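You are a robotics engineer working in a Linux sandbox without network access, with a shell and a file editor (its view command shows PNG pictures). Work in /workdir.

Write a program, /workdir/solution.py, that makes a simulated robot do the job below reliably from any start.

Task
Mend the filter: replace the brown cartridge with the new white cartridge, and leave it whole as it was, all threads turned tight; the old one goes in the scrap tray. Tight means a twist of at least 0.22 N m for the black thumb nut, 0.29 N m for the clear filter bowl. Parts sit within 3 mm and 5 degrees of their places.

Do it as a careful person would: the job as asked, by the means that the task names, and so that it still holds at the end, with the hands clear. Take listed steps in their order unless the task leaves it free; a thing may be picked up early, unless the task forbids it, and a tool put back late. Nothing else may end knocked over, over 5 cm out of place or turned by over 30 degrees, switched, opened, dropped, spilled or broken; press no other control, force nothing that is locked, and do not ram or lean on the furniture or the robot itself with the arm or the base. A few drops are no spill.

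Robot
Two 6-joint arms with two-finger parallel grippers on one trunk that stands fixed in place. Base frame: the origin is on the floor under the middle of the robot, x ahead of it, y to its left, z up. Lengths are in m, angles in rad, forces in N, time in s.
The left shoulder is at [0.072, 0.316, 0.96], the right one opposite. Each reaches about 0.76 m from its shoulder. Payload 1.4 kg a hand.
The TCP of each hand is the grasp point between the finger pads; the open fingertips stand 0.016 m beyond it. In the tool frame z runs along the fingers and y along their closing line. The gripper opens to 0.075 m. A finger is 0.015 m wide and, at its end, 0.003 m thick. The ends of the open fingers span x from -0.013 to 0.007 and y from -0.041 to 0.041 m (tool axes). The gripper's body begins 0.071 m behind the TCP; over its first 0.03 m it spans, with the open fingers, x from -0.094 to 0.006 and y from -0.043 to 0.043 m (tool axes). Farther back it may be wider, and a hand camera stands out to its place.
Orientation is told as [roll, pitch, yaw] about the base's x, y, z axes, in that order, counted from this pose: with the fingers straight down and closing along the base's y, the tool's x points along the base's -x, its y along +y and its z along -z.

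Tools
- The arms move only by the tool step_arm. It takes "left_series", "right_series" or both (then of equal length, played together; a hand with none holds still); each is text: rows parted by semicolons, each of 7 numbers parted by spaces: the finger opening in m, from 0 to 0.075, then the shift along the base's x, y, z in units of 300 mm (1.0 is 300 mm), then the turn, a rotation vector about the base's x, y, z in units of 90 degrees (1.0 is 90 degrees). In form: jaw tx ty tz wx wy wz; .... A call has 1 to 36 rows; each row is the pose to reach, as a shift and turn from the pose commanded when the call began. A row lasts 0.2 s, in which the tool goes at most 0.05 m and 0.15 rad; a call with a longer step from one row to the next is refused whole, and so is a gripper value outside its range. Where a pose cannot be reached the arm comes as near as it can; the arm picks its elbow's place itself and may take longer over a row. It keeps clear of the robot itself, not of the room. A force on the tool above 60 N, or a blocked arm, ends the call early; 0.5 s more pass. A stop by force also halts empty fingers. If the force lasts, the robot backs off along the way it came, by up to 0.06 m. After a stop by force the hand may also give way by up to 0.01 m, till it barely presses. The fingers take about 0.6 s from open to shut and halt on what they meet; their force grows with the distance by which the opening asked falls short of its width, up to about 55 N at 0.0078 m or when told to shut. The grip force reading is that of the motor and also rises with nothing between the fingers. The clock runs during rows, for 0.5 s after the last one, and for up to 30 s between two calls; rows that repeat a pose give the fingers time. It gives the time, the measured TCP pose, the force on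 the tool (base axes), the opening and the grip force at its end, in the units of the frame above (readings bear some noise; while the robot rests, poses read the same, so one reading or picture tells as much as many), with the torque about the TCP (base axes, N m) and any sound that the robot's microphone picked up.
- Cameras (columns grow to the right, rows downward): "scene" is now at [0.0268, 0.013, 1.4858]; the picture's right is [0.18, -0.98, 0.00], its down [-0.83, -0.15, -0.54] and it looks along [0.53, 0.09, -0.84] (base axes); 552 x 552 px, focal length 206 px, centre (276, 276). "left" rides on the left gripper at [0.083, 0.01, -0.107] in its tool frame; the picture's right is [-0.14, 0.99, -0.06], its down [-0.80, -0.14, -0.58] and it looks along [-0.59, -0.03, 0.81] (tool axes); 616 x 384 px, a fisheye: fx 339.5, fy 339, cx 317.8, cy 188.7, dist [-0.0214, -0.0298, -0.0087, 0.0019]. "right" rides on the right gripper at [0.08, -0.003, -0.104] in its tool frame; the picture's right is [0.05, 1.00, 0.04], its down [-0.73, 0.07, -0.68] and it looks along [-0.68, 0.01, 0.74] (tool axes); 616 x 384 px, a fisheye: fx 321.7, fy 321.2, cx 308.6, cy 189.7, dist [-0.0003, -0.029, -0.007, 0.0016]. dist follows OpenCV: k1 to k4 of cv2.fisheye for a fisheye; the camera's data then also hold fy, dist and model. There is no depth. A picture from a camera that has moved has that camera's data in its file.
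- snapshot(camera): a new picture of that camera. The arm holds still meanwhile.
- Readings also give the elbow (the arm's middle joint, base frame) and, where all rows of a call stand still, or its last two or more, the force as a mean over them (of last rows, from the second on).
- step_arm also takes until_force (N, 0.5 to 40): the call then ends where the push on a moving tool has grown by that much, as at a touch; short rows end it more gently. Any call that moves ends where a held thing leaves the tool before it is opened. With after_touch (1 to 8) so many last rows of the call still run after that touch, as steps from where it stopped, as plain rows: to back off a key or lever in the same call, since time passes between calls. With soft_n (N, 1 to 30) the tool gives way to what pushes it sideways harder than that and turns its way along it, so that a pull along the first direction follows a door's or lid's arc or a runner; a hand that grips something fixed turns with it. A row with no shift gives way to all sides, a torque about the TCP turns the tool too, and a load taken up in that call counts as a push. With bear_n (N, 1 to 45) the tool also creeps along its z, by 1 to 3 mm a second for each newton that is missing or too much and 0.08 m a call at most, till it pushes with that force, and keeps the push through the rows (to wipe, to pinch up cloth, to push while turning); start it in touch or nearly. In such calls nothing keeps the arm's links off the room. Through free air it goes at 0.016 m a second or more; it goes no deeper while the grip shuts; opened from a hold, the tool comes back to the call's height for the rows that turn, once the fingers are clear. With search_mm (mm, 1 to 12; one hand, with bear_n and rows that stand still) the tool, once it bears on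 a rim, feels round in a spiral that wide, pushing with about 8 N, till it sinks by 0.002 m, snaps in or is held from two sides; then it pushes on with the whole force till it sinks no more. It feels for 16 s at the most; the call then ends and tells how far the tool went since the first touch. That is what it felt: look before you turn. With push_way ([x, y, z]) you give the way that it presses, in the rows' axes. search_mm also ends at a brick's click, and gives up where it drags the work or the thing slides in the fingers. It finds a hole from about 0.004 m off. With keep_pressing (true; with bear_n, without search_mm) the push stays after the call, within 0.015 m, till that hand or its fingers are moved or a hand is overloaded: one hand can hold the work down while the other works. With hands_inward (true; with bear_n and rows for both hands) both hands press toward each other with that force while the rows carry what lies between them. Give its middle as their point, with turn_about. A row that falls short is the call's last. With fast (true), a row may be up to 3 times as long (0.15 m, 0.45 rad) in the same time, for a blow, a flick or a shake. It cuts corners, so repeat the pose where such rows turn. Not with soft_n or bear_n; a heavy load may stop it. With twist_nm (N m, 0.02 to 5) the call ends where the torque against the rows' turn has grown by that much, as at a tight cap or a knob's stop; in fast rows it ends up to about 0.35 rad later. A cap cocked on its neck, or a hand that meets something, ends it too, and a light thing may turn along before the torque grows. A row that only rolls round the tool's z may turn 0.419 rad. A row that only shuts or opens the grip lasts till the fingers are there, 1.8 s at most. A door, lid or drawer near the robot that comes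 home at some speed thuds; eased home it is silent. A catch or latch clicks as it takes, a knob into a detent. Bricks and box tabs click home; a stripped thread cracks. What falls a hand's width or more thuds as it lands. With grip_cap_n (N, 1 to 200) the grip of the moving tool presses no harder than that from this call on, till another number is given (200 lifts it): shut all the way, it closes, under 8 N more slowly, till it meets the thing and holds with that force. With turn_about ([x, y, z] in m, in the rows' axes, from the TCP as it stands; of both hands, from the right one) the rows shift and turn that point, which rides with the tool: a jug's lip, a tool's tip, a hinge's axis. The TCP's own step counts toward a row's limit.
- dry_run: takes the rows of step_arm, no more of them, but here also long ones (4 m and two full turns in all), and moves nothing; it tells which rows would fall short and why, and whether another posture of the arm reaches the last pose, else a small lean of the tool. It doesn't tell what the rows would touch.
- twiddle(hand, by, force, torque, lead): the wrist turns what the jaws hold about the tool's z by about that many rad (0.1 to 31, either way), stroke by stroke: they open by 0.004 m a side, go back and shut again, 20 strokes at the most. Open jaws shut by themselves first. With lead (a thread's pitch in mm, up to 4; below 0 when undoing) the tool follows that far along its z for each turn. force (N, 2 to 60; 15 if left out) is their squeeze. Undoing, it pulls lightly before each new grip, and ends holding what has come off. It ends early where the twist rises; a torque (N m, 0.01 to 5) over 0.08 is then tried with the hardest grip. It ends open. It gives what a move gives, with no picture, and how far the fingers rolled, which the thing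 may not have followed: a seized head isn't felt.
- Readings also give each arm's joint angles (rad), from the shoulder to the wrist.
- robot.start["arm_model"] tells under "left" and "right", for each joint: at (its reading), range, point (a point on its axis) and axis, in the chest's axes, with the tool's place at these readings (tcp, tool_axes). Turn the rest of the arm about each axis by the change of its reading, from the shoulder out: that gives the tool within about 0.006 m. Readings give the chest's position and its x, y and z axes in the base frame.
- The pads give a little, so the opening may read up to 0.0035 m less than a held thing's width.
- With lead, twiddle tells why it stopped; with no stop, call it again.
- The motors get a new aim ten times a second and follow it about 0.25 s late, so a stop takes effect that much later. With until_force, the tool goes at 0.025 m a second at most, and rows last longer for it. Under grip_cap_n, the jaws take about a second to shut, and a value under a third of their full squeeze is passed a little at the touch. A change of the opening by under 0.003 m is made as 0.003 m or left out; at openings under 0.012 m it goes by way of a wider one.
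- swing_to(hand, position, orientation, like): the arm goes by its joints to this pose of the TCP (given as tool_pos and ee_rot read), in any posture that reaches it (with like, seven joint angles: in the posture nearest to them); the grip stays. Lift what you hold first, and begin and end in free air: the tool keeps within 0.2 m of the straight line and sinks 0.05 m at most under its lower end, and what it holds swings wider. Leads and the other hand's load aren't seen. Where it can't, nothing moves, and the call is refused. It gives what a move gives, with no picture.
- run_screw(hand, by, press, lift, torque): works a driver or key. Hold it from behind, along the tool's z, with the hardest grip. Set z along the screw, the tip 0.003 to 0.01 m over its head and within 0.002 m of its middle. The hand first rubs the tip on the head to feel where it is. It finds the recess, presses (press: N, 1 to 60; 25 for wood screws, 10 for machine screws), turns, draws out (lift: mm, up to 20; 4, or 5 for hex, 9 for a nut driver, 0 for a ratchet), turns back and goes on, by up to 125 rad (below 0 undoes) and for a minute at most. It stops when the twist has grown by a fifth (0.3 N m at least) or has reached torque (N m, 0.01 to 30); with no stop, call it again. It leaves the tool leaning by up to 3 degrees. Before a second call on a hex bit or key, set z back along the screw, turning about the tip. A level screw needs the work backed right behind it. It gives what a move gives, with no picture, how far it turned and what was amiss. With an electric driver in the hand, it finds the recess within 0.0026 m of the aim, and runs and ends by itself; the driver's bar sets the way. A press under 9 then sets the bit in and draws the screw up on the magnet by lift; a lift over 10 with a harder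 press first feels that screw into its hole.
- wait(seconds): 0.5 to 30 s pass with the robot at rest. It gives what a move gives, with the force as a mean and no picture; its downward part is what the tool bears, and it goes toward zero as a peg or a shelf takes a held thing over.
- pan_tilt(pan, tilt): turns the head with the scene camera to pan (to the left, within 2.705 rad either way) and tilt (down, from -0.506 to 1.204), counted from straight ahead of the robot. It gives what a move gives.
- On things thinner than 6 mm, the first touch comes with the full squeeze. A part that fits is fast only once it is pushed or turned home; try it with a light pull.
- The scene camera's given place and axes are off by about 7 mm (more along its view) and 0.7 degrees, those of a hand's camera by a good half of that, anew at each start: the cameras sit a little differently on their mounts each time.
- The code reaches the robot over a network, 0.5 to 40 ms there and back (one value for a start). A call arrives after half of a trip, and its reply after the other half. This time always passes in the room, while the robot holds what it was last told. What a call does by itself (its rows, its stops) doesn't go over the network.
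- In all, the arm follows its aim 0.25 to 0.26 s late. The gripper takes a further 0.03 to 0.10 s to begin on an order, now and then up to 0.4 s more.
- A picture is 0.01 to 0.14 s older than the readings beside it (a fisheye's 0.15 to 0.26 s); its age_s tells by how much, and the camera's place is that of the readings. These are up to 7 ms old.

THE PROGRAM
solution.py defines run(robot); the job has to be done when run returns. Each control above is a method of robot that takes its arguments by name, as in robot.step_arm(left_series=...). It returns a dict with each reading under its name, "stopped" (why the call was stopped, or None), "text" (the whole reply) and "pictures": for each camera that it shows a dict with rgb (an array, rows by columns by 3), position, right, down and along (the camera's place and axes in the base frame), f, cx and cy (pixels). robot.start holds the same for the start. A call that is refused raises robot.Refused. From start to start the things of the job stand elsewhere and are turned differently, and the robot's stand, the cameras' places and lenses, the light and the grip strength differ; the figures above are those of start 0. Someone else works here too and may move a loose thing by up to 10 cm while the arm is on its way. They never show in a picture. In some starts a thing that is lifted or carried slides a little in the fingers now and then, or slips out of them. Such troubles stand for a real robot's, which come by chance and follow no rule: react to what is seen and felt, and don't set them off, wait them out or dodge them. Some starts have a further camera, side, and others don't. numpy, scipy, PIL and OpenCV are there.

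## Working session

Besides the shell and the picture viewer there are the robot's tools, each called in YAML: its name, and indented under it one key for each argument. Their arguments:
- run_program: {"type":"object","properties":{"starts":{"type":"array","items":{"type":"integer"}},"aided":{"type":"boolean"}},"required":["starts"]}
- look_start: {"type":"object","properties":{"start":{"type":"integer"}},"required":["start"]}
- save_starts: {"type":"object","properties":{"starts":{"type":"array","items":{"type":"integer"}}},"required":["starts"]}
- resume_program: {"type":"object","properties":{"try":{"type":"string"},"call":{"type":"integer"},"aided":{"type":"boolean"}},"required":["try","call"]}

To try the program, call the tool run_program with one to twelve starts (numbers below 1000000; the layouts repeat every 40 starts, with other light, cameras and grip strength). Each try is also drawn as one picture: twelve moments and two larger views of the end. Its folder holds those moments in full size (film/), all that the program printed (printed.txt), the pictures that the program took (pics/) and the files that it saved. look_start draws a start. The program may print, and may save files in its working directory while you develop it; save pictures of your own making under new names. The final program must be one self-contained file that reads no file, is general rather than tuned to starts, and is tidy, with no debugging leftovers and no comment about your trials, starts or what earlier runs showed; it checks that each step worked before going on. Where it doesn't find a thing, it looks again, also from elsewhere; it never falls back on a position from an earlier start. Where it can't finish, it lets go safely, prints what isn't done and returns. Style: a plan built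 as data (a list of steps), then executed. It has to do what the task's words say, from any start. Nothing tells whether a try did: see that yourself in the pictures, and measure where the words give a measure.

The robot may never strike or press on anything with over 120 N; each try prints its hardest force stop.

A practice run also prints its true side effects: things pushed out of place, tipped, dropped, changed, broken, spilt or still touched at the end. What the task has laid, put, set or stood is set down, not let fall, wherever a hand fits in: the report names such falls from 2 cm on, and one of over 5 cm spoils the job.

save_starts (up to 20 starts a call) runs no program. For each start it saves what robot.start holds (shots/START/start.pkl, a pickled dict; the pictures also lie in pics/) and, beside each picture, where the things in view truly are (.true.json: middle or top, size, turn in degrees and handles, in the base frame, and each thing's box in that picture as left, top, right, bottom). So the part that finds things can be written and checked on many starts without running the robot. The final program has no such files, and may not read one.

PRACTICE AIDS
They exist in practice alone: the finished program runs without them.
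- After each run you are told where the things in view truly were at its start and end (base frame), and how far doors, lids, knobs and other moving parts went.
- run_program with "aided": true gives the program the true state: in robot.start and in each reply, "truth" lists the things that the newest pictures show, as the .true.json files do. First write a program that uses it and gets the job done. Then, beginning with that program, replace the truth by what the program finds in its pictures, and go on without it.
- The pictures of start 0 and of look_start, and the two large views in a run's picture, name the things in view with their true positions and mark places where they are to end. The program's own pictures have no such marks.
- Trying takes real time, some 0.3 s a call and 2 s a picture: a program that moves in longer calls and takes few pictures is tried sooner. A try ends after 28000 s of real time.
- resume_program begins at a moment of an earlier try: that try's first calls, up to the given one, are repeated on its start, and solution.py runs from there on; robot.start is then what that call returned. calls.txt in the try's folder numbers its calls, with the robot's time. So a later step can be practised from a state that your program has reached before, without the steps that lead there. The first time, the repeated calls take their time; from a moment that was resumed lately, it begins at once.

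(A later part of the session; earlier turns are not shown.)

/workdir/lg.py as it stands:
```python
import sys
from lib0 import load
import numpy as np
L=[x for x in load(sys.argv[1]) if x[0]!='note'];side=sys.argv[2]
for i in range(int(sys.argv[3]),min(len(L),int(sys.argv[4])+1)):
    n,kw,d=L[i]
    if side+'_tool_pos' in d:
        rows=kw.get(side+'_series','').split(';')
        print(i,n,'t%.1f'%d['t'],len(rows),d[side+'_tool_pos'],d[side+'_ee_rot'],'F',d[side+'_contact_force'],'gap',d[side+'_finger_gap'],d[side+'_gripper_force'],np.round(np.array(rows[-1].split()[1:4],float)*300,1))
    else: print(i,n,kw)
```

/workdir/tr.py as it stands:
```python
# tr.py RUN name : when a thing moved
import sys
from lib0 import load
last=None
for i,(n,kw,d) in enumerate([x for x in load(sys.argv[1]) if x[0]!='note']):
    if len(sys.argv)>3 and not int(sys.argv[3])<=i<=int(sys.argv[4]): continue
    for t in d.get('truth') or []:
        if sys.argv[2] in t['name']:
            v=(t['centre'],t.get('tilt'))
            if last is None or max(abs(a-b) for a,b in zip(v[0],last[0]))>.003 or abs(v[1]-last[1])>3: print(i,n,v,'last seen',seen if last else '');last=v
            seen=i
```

```bash
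cd /workdir && awk '/^#/{n=substr($1,2)+0; if(n>=163&&n<=205)print}' runs/039_start11/out.txt | cut -c1-260; python lg.py runs/039_start11 left 163 200 | cut -c1-200; python tr.py runs/039_start11 brown 163 205 | head -50
```

```text
#163 t419   search l old True 28 first 0.15/136 top 0.75/145 0.39/168 0.30/64 0.27/99 table [ 0.436  0.146  0.019  1.577 -0.088 -0.   ] || old [0.431, 0.129, 0.756] y178 t90
#163 t419   let_go_of_head -> None
#165 t427   look l old 0.73/247  [ 0.6 1.1 -0.9] || old [0.431, 0.129, 0.756] y178 t90
#172 t436   look l old 0.61/310  [-0.2 -0.9 1.1] || old [0.431, 0.129, 0.756] y178 t90
#183 t453 TROUBLE Trouble("something is in the left hand's way") reach<lift<lay_down<<lambda><turn_up<<lambda><recover<scrap_cartridge || head [0.433, 0.205, 0.792] y158 t0 | nut [0.418, 0.338, 0.744] y51 t0 | bowl [0.464, 0.449, 0.785] y0 t0 | old [0.415, 0.1
#189 t460   look l old 0.79/255  [-0.6 -5.2 1.6] hand [ -41.6 0.1 -12.5 3.9 1558.6] head [ -23.2 -42.4 36.0 1561.6 -87.0] || old [0.413, 0.133, 0.773] y179 t90
#189 t460   take_stock -> None
#193 t471 TROUBLE Trouble('the scrap tray is not to be seen') scrap_tray<follow_tray<locate_tray<<lambda><scrap_cartridge || head [0.433, 0.205, 0.792] y158 t0 | nut [0.418, 0.338, 0.744] y51 t0 | bowl [0.464, 0.449, 0.785] y0 t0 | old [0.44, -0.25, 0.786] y-1
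#199 t478   look l old 0.82/255  [ 0.1 -0.0 -0.3] hand [ -41.8 0.0 -12.2 0.6 1555.9] head [ -22.1 -440.7 42.5 487.3 324.3] || old [0.439, -0.249, 0.8] y-156 t34
#199 t478   take_stock -> None
#199 t478 TROUBLE Trouble('there is no room for looking') easiest<face<locate_tray<<lambda><scrap_cartridge || head [0.433, 0.205, 0.792] y158 t0 | nut [0.418, 0.338, 0.744] y51 t0 | bowl [0.464, 0.449, 0.785] y0 t0 | old [0.439, -0.249, 0.8] y-156 t34 | new [
#202 t484   look l old 0.86/255  [ 0.0 -0.0 -0.0] hand [ -41.8 0.0 -12.2 1.1 1555.6] head [ -21.4 -441.8 61.2 481.1 320.1] || old [0.44, -0.25, 0.819] y-156 t34
#202 t484   take_stock -> None
#202 t484 TROUBLE Trouble('there is no room for looking') easiest<face<locate_tray<<lambda><scrap_cartridge || head [0.433, 0.205, 0.792] y158 t0 | nut [0.418, 0.338, 0.744] y51 t0 | bowl [0.464, 0.449, 0.785] y0 t0 | old [0.44, -0.25, 0.819] y-156 t34 | new [
#205 t490   look l old 0.87/256  [-0.0 0.0 0.1] hand [ -41.8 -0.0 -12.2 0.5 1556.2] head [ -22.1 -440.8 77.8 487.7 325.2] || old [0.439, -0.249, 0.835] y-156 t34
#205 t490   take_stock -> None
#205 t490 TROUBLE Trouble('there is no room for looking') easiest<face<locate_tray<<lambda><scrap_cartridge || head [0.433, 0.205, 0.792] y158 t0 | nut [0.418, 0.338, 0.744] y51 t0 | bowl [0.464, 0.449, 0.785] y0 t0 | old [0.439, -0.249, 0.835] y-156 t34 | new
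#205 t490 GAVE UP
#205 t490   let_go_of_head -> None
163 snapshot {'camera': 'left'}
164 step_arm t427.4 17 [0.4285, 0.1165, 0.8049] [-0.057, -0.023, -1.616] F [-8.9, 5.1, 0.2] gap 0.0748 0.1 [ 72.1 -18.7 -29.4]
165 snapshot {'camera': 'left'}
166 step_arm t429.6 7 [0.4326, 0.1185, 0.7687] [-0.042, -0.007, -1.614] F [-2.6, 1.4, 9.0] gap 0.0618 0.0 [ -3.7   5.8 -55.9]
167 step_arm t430.9 4 [0.4328, 0.1185, 0.768] [-0.044, -0.011, -1.613] F [1.8, -1.7, 10.1] gap 0.0618 0.2 [-2.4 -1.  -3.1]
168 step_arm t432.2 4 [0.4325, 0.1182, 0.7679] [-0.044, -0.011, -1.613] F [0.0, -1.2, 10.6] gap 0.0618 0.0 [-2.2 -1.6 -2.4]
169 step_arm t433.6 4 [0.4326, 0.1185, 0.7678] [-0.044, -0.011, -1.613] F [1.8, -1.5, 11.9] gap 0.0618 0.0 [-0.5  1.8 -2.4]
170 step_arm t434.9 4 [0.4323, 0.118, 0.7677] [-0.045, -0.011, -1.614] F [-0.1, -0.7, 13.0] gap 0.0618 0.1 [-2.2 -1.7 -2.3]
171 step_arm t436.2 4 [0.4325, 0.1191, 0.767] [-0.045, -0.012, -1.611] F [2.3, -1.5, 13.0] gap 0.0618 0.1 [-0.5  1.9 -2.3]
172 snapshot {'camera': 'left'}
173 step_arm t437.7 4 [0.4314, 0.1172, 0.7666] [-0.045, -0.014, -1.616] F [2.3, -0.9, 14.9] gap 0.0618 0.0 [-4.5 -4.2 -3.1]
174 step_arm t439.0 4 [0.4322, 0.1189, 0.7667] [-0.045, -0.012, -1.611] F [4.5, -0.4, 16.3] gap 0.0618 0.0 [ 0.2  4.  -2.2]
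175 step_arm t440.3 4 [0.4311, 0.1172, 0.7667] [-0.045, -0.014, -1.616] F [2.4, -0.2, 17.7] gap 0.0618 0.0 [-3.4 -3.2 -2.2]
176 step_arm t441.6 4 [0.4321, 0.1186, 0.7665] [-0.047, -0.012, -1.613] F [-0.2, -0.2, 17.5] gap 0.0618 0.1 [ 0.3  3.3 -2. ]
177 step_arm t443.0 4 [0.4317, 0.1181, 0.7666] [-0.047, -0.014, -1.615] F [3.4, -1.6, 19.0] gap 0.0618 0.0 [-1.9 -1.6 -1.5]
178 step_arm t444.3 4 [0.4316, 0.118, 0.7666] [-0.045, -0.014, -1.614] F [4.6, -2.5, 17.9] gap 0.0618 0.0 [-0.9  0.1 -1.4]
179 step_arm t446.6 1 [0.4242, 0.12, 0.7632] [-0.075, -0.016, -1.613] F [1.0, -0.3, 17.7] gap 0.0362 16.1 [0. 0. 0.]
180 step_arm t448.3 6 [0.42, 0.1189, 0.7676] [-0.098, -0.026, -1.608] F [-0.4, 0.7, -4.3] gap 0.0362 16.3 [18.  -7.7 63.9]
181 step_arm t449.9 5 [0.421, 0.1182, 0.7696] [-0.091, -0.024, -1.611] F [-1.7, 0.5, -4.2] gap 0.0362 15.8 [1.6 1.1 2. ]
182 step_arm t451.4 5 [0.422, 0.1189, 0.7713] [-0.094, -0.021, -1.609] F [-0.9, 0.8, -4.0] gap 0.0362 15.8 [1.3 1.7 1.4]
183 step_arm t452.7 4 [0.414, 0.1239, 0.7688] [-0.11, -0.007, -1.611] F [7.8, -4.1, -3.1] gap 0.0362 16.2 [-15.4   9.6  -8.5]
184 wait t454.2 1 [0.414, 0.1239, 0.7688] [-0.11, -0.007, -1.611] F [7.4, -3.6, -3.0] gap 0.0362 16.4 []
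185 step_arm t455.7 5 [0.4117, 0.1235, 0.779] [-0.129, -0.01, -1.608] F [-1.0, 0.8, -3.7] gap 0.0362 16.1 [ 3.1 -7.8 14.9]
186 step_arm t457.1 4 [0.4117, 0.1236, 0.7813] [-0.124, -0.01, -1.611] F [6.3, -2.3, -3.0] gap 0.0362 16.2 [-5.9  5.7 -2.8]
187 step_arm t458.4 4 [0.412, 0.1239, 0.7814] [-0.124, -0.01, -1.607] F [0.2, -0.8, -4.3] gap 0.0362 15.7 [ 7.5 -2.5  5.4]
188 step_arm t459.7 4 [0.4131, 0.1234, 0.7836] [-0.115, -0.01, -1.609] F [2.9, -1.1, -3.2] gap 0.0362 16.4 [ 0.4 -1.3  1.4]
189 snapshot {'camera': 'left'}
190 step_arm t464.4 19 [0.2776, 0.1245, 0.898] [-0.033, -0.354, -0.686] F [5.8, -1.9, 1.6] gap 0.0362 15.4 [-142.8    5.4  102.6]
191 snapshot {'camera': 'left'}
192 step_arm t471.3 21 [0.4429, -0.244, 0.8] [-0.003, -0.944, -0.991] F [-7.0, 11.0, 2.2] gap 0.0362 16.4 [ 169.7 -375.1 -100.7]
193 snapshot {'camera': 'left'}
194 wait t472.9 1 [0.4429, -0.244, 0.8] [-0.003, -0.944, -0.993] F [-8.6, 11.8, 2.4] gap 0.0362 15.7 []
195 step_arm t474.4 5 [0.4418, -0.2416, 0.8095] [-0.009, -0.93, -0.989] F [-1.3, 1.6, -4.1] gap 0.0362 16.5 [-1.8  0.4 40.5]
196 step_arm t475.7 4 [0.4422, -0.2411, 0.8096] [-0.004, -0.929, -0.99] F [-0.3, 1.0, -4.7] gap 0.0362 15.6 [3.1 1.3 3.1]
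197 step_arm t477.0 4 [0.4426, -0.2424, 0.8123] [-0.007, -0.932, -0.99] F [-0.6, 2.1, -5.4] gap 0.0362 16.1 [-2.4 -2.1  2.1]
198 step_arm t478.3 4 [0.4437, -0.2423, 0.815] [-0.004, -0.937, -0.988] F [6.5, -9.1, -2.5] gap 0.0362 15.9 [ 0.9  4.4 -6.2]
199 snapshot {'camera': 'left'}
200 wait t482.4 1 [0.4437, -0.2423, 0.815] [-0.004, -0.937, -0.988] F [7.5, -9.8, -3.1] gap 0.0362 15.5 []
163 snapshot ([0.431, 0.129, 0.756], 90) last seen 
179 step_arm ([0.425, 0.13, 0.755], 90) last seen 178
180 step_arm ([0.42, 0.128, 0.757], 89) last seen 179
182 step_arm ([0.422, 0.128, 0.761], 90) last seen 181
183 step_arm ([0.415, 0.133, 0.758], 90) last seen 182
185 step_arm ([0.412, 0.133, 0.768], 90) last seen 184
186 step_arm ([0.412, 0.133, 0.771], 90) last seen 185
190 step_arm ([0.271, 0.124, 0.886], 67) last seen 189
192 step_arm ([0.44, -0.25, 0.786], 34) last seen 191
195 step_arm ([0.438, -0.248, 0.794], 35) last seen 194
197 step_arm ([0.439, -0.248, 0.797], 35) last seen 196
198 step_arm ([0.439, -0.249, 0.8], 34) last seen 197
201 step_arm ([0.44, -0.25, 0.819], 34) last seen 200
204 step_arm ([0.439, -0.249, 0.835], 34) last seen 203
```

View /workdir/runs/039_start11/film.png

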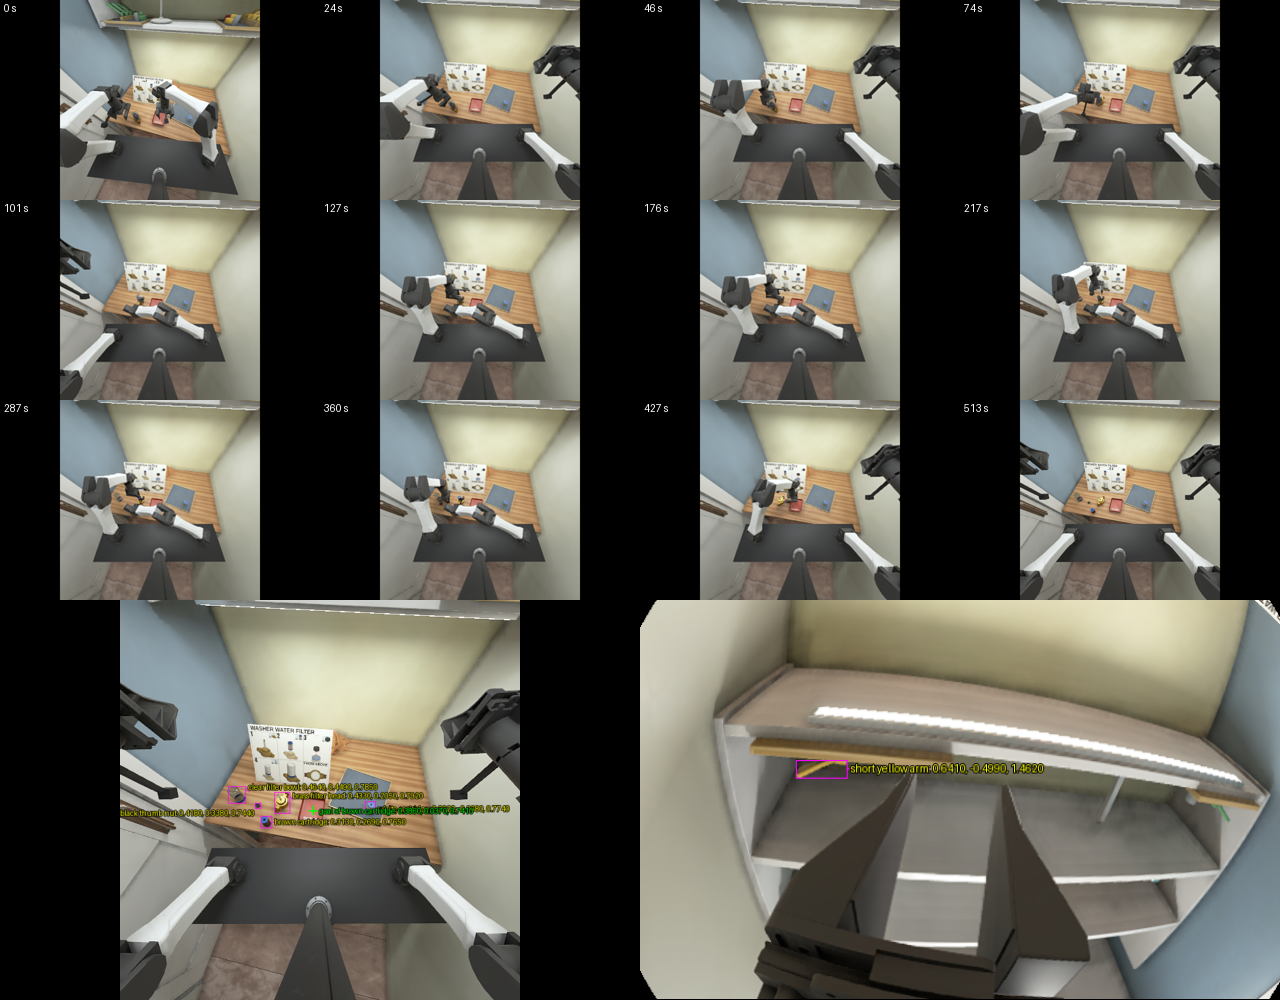

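```bash
cd /workdir && cat src/f_bench.py src/k_screw.py
```

```text
# --------------------------------------------------------------------------
# The table as seen from above
# --------------------------------------------------------------------------

CELL = 0.004
GRID = np.dstack(np.meshgrid(np.arange(-0.1, 0.9, CELL), np.arange(-0.86, 0.86, CELL)))
TRAY_RIM, TRAY_FLOOR, MAT_TOP, LEAFLET_HEIGHT = 0.025, 0.004, 0.009, 0.29


def cells(points):
    return (np.asarray(points)[..., :2] - GRID[0, 0]) / CELL


def look_up(field, points):
    return sample(field, cells(np.atleast_2d(points))[None])[0]


def disc(radius):
    return cv2.getStructuringElement(cv2.MORPH_ELLIPSE, (2 * round(radius / CELL) + 1,) * 2)


def blurred(field, radius):
    return cv2.filter2D(field.astype(np.float32), -1, disc(radius) / disc(radius).sum())


def distance_to(mask):
    """Each cell's distance from the mask, below zero within it."""
    outside, inside = (cv2.distanceTransform(np.uint8(each), cv2.DIST_L2, 5) for each in (~mask, mask))
    return (outside - inside) * CELL


def patches(mask, radius):
    """The parts of a mask that are wider than a disc, the largest first."""
    count, labels = cv2.connectedComponents(cv2.morphologyEx(np.uint8(mask), cv2.MORPH_OPEN, disc(radius)))
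    return sorted((labels == label for label in range(1, count)), key=np.sum, reverse=True)


def hull(masks):
    filled = np.zeros(GRID.shape[:2], np.uint8)
    if masks:
        cv2.fillConvexPoly(filled, cv2.convexHull(cv2.findNonZero(np.uint8(np.any(masks, 0)))), 1)
    return filled > 0


def peaks(field, least, count):
    """The places of a field's highest tops."""
    tops = (field == cv2.dilate(field, disc(0.025))) & (field > least)
    return list(GRID[tops][np.argsort(-field[tops])[:count]])


class TopView:
    """A picture's colours, laid out on a level; red and blue are told against green."""

    def __init__(self, picture, height):
        points = np.dstack([GRID, np.full(GRID.shape[:2], height)])
        pixels = picture.pixels(apply(inverse(picture.pose), points))
        tone = np.log(cv2.GaussianBlur(sample(picture.rgb, pixels), (0, 0), 0.8) + 8)
        self.red, self.blue, self.light = tone[..., 0] - tone[..., 1], tone[..., 2] - tone[..., 1], tone.mean(2)
        eye = picture.pose[:3, 3]
        at_plate = eye + (points - eye) * max(0.0, eye[2] - PLATE[2]) / (eye[2] - height)
        self.plate = (at_plate[..., 0] < PLATE[0] + 0.01) & (np.abs(at_plate[..., 1]) < PLATE[1] + 0.01)
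        self.shown = picture.shows(pixels, 1) & (sample(picture.covered, pixels) == 0)

    def scrap_tray(self):
        """The cells of the red tray."""
        redness = np.where(self.shown, self.red + 0.6 * self.blue, 0)
        smooth = blurred(redness, 0.05)
        away = norm(GRID - peaks(smooth, -np.inf, 1)[0])
        around = np.percentile(redness[(away > 0.13) & (away < 0.17)], 80)
        found = hull(patches((redness > (smooth.max() + around) / 2) & (away < 0.15), 0.004)[:1])
        if smooth.max() < around + 0.12 or not 0.008 < found.sum() * CELL ** 2 < 0.04:
            raise Trouble("the scrap tray is not to be seen")
        return found


def filter_places(picture, height, likely):
    """Where a dark column with a blue top and a blue collar stands on something brass."""
    foot, collar, waist, cap = (TopView(picture, height + up) for up in (0.01, 0.04, 0.055, 0.095))
    darkness = blurred(waist.light, 0.1) - (blurred(waist.light, 0.012) + blurred(cap.light, 0.02)) / 2
    blue = np.minimum(blurred(cap.blue, 0.016), cv2.dilate(blurred(collar.blue, 0.008), disc(0.028)))
    contrast = np.minimum(blue - blurred(foot.blue, 0.1), blue - cv2.erode(foot.blue, disc(0.05)) - 0.3)
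    return peaks(np.float32(np.maximum(darkness, 0) * contrast * likely * cap.shown), 0.04, 3)


def cap_places(picture, height, likely):
    """Where something as blue and as wide as a cartridge's cap is at a height."""
    view = TopView(picture, height)
    blueness = blurred(view.blue - view.red, 0.012)
    standing_out = cv2.morphologyEx(blueness, cv2.MORPH_TOPHAT, disc(0.04))
    return peaks(np.where((standing_out > 0.1) & likely & view.shown, blueness + standing_out, -9), -8, 3)


def nut_places(picture, height, likely):
    """Where something small and black is."""
    view = TopView(picture, height)
    darkness = cv2.morphologyEx(blurred(view.light + view.red, 0.008), cv2.MORPH_BLACKHAT, disc(0.024))
    return peaks(darkness * (likely & view.shown), 0.25, 3)


class Bench:
    """Where the table is bare, and how far each place is from the trays, the leaflet and the walls."""

    def __init__(self, picture, height):
        view = TopView(picture, height)
        from_tray, open_view = distance_to(view.scrap_tray()), view.shown & ~view.plate
        tint = np.dstack([view.red, view.blue])
        tint -= np.median(tint[view.plate & view.shown & (np.abs(GRID[..., 1]) < 0.25)], 0)
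        warmth = tint[..., 0] - tint[..., 1]
        beside_tray = (np.abs(from_tray - 0.04) < 0.025) & (warmth > 0.3) & open_view
        if beside_tray.sum() < 100:
            raise Trouble("the table is not to be seen")
        wood_tint, wood_light = np.median(tint[beside_tray], 0), np.median(view.light[beside_tray])
        likeness = (tint @ [1, 1j]) / (wood_tint @ [1, 1j])
        woody = (likeness.real > 0.62) & (np.abs(np.angle(likeness)) < 0.4) & (view.light > wood_light - 0.9)
        woody &= open_view
        along, depth = self.table_axes(view.light, woody, open_view, from_tray)
        wood = np.any([piece for piece in patches(woody & (depth > 0) & (from_tray > 0), 0.008)
                       if piece.sum() * CELL ** 2 > 0.008], 0)
        self.top = hull([wood])
        jutting = np.clip(0.02 - depth, 0.02, 0.07)  # the door's frame and handle, in front of the table
        self.from_walls = np.float32(np.minimum(along - along[wood].min(), along[wood].max() - along) - jutting)

        self.filter_places = filter_places(
            picture, height, open_view & (distance_to(self.top) < -0.02) & (blurred(wood, 0.1) > 0.25))
        if not self.filter_places:
            raise Trouble("the filter is not to be seen")
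        eye, place = picture.pose[:3, 3], self.filter_places[0]
        tip = eye[:2] + (place - eye[:2]) * (eye[2] - height) / (eye[2] - height - 0.13)
        behind_filter = hull([norm(GRID - place) < 0.085, norm(GRID - tip) < 0.055])

        other = open_view & (depth > 0) & (self.from_walls > 0) & ~woody & ~behind_filter & (from_tray > 0.01)
        self.mat = hull(patches(other & (warmth < 0) & self.top, 0.012)[:1])
        self.from_mat = distance_to(self.mat) - 0.014
        self.from_leaflet = distance_to(hull(patches(other & (self.from_mat > 0) & self.top, 0.012)[:1]))
        self.from_edges = -distance_to((wood | (behind_filter & self.top)) & ~view.plate)
        self.from_tray = distance_to(TopView(picture, height + TRAY_RIM / 2).scrap_tray())

    @staticmethod
    def table_axes(light, woody, open_view, from_tray):
        """Each cell's place along the wood's grain, and how far it lies behind the front edge."""
        by_y, by_x = np.gradient(light)
        grain = np.angle(((by_x + 1j * by_y) ** 2)[distance_to(woody) < -0.02].sum()) / 2
        nearer = cells(GRID - 3 * CELL * level(grain)[:2])
        drop = woody * np.clip(light - sample(np.where(open_view, light, 9), nearer) - 0.25, 0, 0.3)
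        edges = []
        for angle in grain + np.linspace(-0.1, 0.1, 21):
            rows = np.round((GRID @ level(angle)[:2] + 1) / CELL).astype(int)
            strength = np.bincount(rows.ravel(), drop.ravel())[:rows[from_tray < 0].min() + 3]
            edges.append((strength.max(), angle, strength.argmax() * CELL - 1))
        _, angle, edge = max(edges)
        return GRID @ level(angle + np.pi / 2)[:2], GRID @ level(angle)[:2] - edge + CELL

    def floor(self, place):
        """How high over the table a thing stands at a place."""
        if look_up(self.from_tray, place) < 0:
            return TRAY_FLOOR
        return MAT_TOP if look_up(self.from_mat, place) < -0.009 else 0.0

    @property
    def tray(self):
        return GRID[self.from_tray < 0].mean(0)

    def bare(self, places):
        """How far places are from all that is not bare table."""
        fields = self.from_edges, self.from_tray, self.from_mat, self.from_leaflet
        return np.min([look_up(field, places) for field in fields], 0)

    def bar(self, place):
        """Note that something is in the way about a place."""
        self.from_edges = np.minimum(self.from_edges, np.float32(norm(GRID - place[:2]) + 0.02))

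    def follow_tray(self, picture, height):
        """Shift the tray to where a picture shows it, if only in part, and tell whether that was only a little.

        A little is the scene camera's error, and so holds for the whole table.
        """
        view = TopView(picture, height + 0.9 * TRAY_RIM)
        left, top, width, depth = cv2.boundingRect(np.uint8(self.from_tray < 0))
        shape = np.float32(self.from_tray[top:top + depth, left:left + width] < 0)
        agreement = cv2.matchTemplate(np.float32(view.shown * (2 * view.scrap_tray() - 1)), shape, cv2.TM_CCORR)
        shift = CELL * (np.argwhere(agreement > 0.97 * agreement.max()).mean(0)[::-1] - [left, top])
        little = norm(shift) < 0.04
        for field in [self.from_tray] + int(little) * [self.from_walls, self.from_edges, self.from_mat, self.from_leaflet]:
            field[:] = sample(field, cells(GRID - shift))
        return little


# --------------------------------------------------------------------------
# Turning threads: the left hand turns, the right one holds the head
# --------------------------------------------------------------------------

SEATED = 0.2  # a twist in N m that a running thread does not give
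NEARLY_HOME = 0.004  # a part that stops higher over its seat has not run down its thread


def arc(point, first, last, rise=0.0, step=0.3):
    """Poses of the hand that turn it about the upright line through a point."""
    shares = np.linspace(0, 1, int(abs(last - first) / step) + 2)[1:]
    return [grip_pose(point + UP * rise * share, first + (last - first) * share) for share in shares]


def free_sweep(rig):
    """The least and greatest yaw at which the left hand keeps off the right one, the more so after troubles."""
    arm, holder = rig.left, bulk(rig.right)
    point = rig.belief.point("head", SEATS["bowl"] + GRIPS["bowl"].height)
    yaws = np.linspace(*sweep(rig, rig.belief.pose("head")), 25)
    gaps = [gap_between(arm_spheres(arm, arm.stretch_to(grip_pose(point, yaw)), OPEN), holder) for yaw in yaws]
    return yaws[gaps >= np.minimum(0.014 + 0.003 * len(arm.shunned), np.median(gaps))][[0, -1]]


def twist(rig):
    """The clockwise torque of the left hand, by its wrist's give and by the motors, whichever is less."""
    arm = rig.left
    clockwise = -arm.chain.links(arm.joints)[2][5, 2]
    torques = np.array([clockwise * STIFFNESS[5] * (arm.aim - arm.joints)[5], rig.reply["left_torque"][2]])
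    friction = np.array([STIFFNESS[5] * arm.trail[5], 0.08])
    return min(torques - np.clip(torques, -friction, friction), key=abs)


def height_over_head(belief, name):
    return (belief.point(name) - belief.point("head"))[2] / belief.size


def thread_height(belief, name):
    """How far a part is over its seat."""
    return height_over_head(belief, name) - SEATS[name]


def note_turn(belief, name, angle):
    travel_along = THREADS[name].pitch * angle / (2 * np.pi)
    height = np.clip(thread_height(belief, name) + travel_along, -0.001, THREADS[name].length + 0.002)
    belief.mean[belief.slots[name][2]] = SEATS[name] + height
    belief.loosen(name, [0, 0, travel_along, 0, 0, 0])
    belief.loosen("head", NUDGED / 3)


def may_have_caught(belief, name):
    return over_head(belief, name, belief.point(name)) and thread_height(belief, name) < THREADS[name].length + 0.012


def note_caught(belief, name):
    height = SEATS[name] + min(thread_height(belief, name), THREADS[name].length)
    belief.put(name, "head", [0, 0, height, 0, 0, 0], RAISED / 2)


def stroke(rig, name, first, last, squeeze, rise, pull, step=0.3):
    """Open, swing to one yaw, close and turn to another; tell how far the hand has risen in the turn."""
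    arm, point = rig.left, rig.belief.point(name, GRIPS[name].height)
    back = arm.path(arc(point, yaw_of(arm.pose), first))
    swing = [arm.aim] + arm.aims(back)
    for joints in back:
        arm.pass_through(joints)
    turning = arm.aims(arm.path(arc(point, first, last, rise, step)), PULL * pull)
    aims = swing + swing[-1:] * 4 + turning + turning[-1:] * 2
    jaws = [GRIPS[name].opening] * (len(swing) + 1) + [0.0] * (len(turning) + 5)
    rig.play(arm, aims, jaws, fast=True, grip_cap_n=squeeze)
    if not holds_port(rig):
        raise Trouble("the head has slipped from the right hand")
    if not holds(arm, name):
        lose(rig, name)
        raise Trouble(f"the {TITLES[name]} is not between the fingers")
    note_turn(rig.belief, name, last - first)
    return arm.pose[2, 3] - point[2]


def comes_off(rig, name):
    """Try whether the gripped part follows the hand up, or is fast on the head."""
    belief, arm, start, holder = rig.belief, rig.left, rig.left.pose, rig.right.pose
    rig.set_jaw(arm, 0.0, GRIPS[name].force)
    for pull, least in ((0.008, 0.0025), (0.016, 0.009)):
        rig.glide(arm, shifted(start, UP * pull), 0.004, rest=3)
        if offset(start, arm.pose)[2] < least or offset(holder, rig.right.pose)[2] > 0.0015:
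            rig.relax(arm)
            note_caught(belief, name)
            return False
    if arm.part != name:
        belief.put(name, "left", [-GRIP_LINE[0], 0, -GRIPS[name].height * belief.size, 0, 0, 0], GRIPPED + RAISED)
    return True


def unscrew(rig, name):
    """Turn a part back, pulling lightly, till it is free in the hand."""
    belief, arm, thread = rig.belief, rig.left, THREADS[name]
    first, last = free_sweep(rig)
    straddle(rig, arm, name, first)
    stuck = True
    for count in range(int(4 * np.pi * thread.length / thread.pitch / (last - first))):
        if stuck and thread_height(belief, name) < NEARLY_HOME:
            rise = stroke(rig, name, first, last, HARDEST, 0.003, 3.0, 0.08)
        else:
            if stuck:  # a part that has dropped back on its thread locks till it is turned in
                stroke(rig, name, last, first, thread.squeeze, 0.0, -1.5)
            rise = stroke(rig, name, first, last, thread.squeeze, 0.003, 3.0)
        stuck = twist(rig) < -SEATED
        if rise > 0.0038 and comes_off(rig, name):
            return
        if count % 4 == 0 or stuck:
            belief.loosen("head", NUDGED)
            check(rig, arm, "head")
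    raise Trouble(f"the {TITLES[name]} does not come off")


def start_thread(rig, name):
    """Set a part squarely on its thread and give it a first turn."""
    belief, arm, thread = rig.belief, rig.left, THREADS[name]
    last, first = free_sweep(rig)
    top = SEATS[name] + thread.length
    take_for_fitting(rig, arm, name, on_head(belief, top))
    clear = lift_needed(rig, name, belief.point("head")) / belief.size
    before = shifted(on_head(belief, clear), -0.05 * level(bearing(arm, belief.point("head"))))
    travel(rig, arm, carrying(arm, name, before, first - 0.2))
    check_grip(rig, arm, name, "head")
    centre_over_head(rig, arm, name, clear - 0.002, first - 0.2, 0.002)
    centre_over_head(rig, arm, name, top + 0.008, first, 0.0009)
    rig.glide(arm, carrying(arm, name, on_head(belief, top - 0.001), first), 0.003, -3 * PULL, rest=2)
    start, axis = arm.pose, belief.point("head")
    turning = [spun(start, axis, angle) for angle in np.linspace(0, last - first, 15)[1:]]
    rig.follow(arm, arm.path(turning), -4 * PULL, rest=3)
    belief.loosen("head", NUDGED / 3)
    belief.loosen(name, GRIPPED)
    check_from_both_sides(rig, arm, name, "head")
    if height_over_head(belief, name) > top + 0.0012 and comes_off(rig, name):
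        raise Trouble(f"the {TITLES[name]} has not caught its thread")
    note_caught(belief, name)


def run_down(rig, name):
    """Turn a part down to its seat, in a grip so light that it slips there."""
    belief, arm, thread = rig.belief, rig.left, THREADS[name]
    last, first = free_sweep(rig)
    for count in range(int(3 * np.pi * thread.length / thread.pitch / (first - last))):
        stroke(rig, name, first, last, thread.squeeze, thread.pitch * (last - first) / (2 * np.pi), -1.5 * (count < 3))
        if twist(rig) > SEATED:
            break
        if count % 4 == 3:
            check(rig, arm, "head")
    rig.relax(arm)
    rig.set_jaw(arm, GRIPS[name].opening)


def looks_seated(rig, name):
    rig.belief.loosen("head", NUDGED)
    check_from_both_sides(rig, rig.left, "head", name)
    return thread_height(rig.belief, name) < NEARLY_HOME


def tighten(rig, name):
    """Turn a part on in the hardest grip, little by little, till its twist is well over what is asked."""
    belief, arm, thread = rig.belief, rig.left, THREADS[name]
    last, first = free_sweep(rig)
    for _ in range(8):
        yaw = first - 0.03
        stroke(rig, name, first, yaw, HARDEST, 0.0, 0.0)
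        point, firm = belief.point(name, GRIPS[name].height), 0
        while yaw > last and firm < 2:
            step = np.clip((thread.torque - twist(rig)) / 4, 0.025, 0.12)
            rig.follow(arm, arm.path([grip_pose(point, yaw - step)]), rest=2)
            yaw, firm = yaw - step, firm + 1 if twist(rig) > thread.torque else 0
        rig.relax(arm)
        note_turn(belief, name, yaw - first)
        belief.loosen("head", NUDGED)
        if firm == 2:
            return
        check(rig, arm, "head")
    raise Trouble(f"the {TITLES[name]} does not get tight")
```

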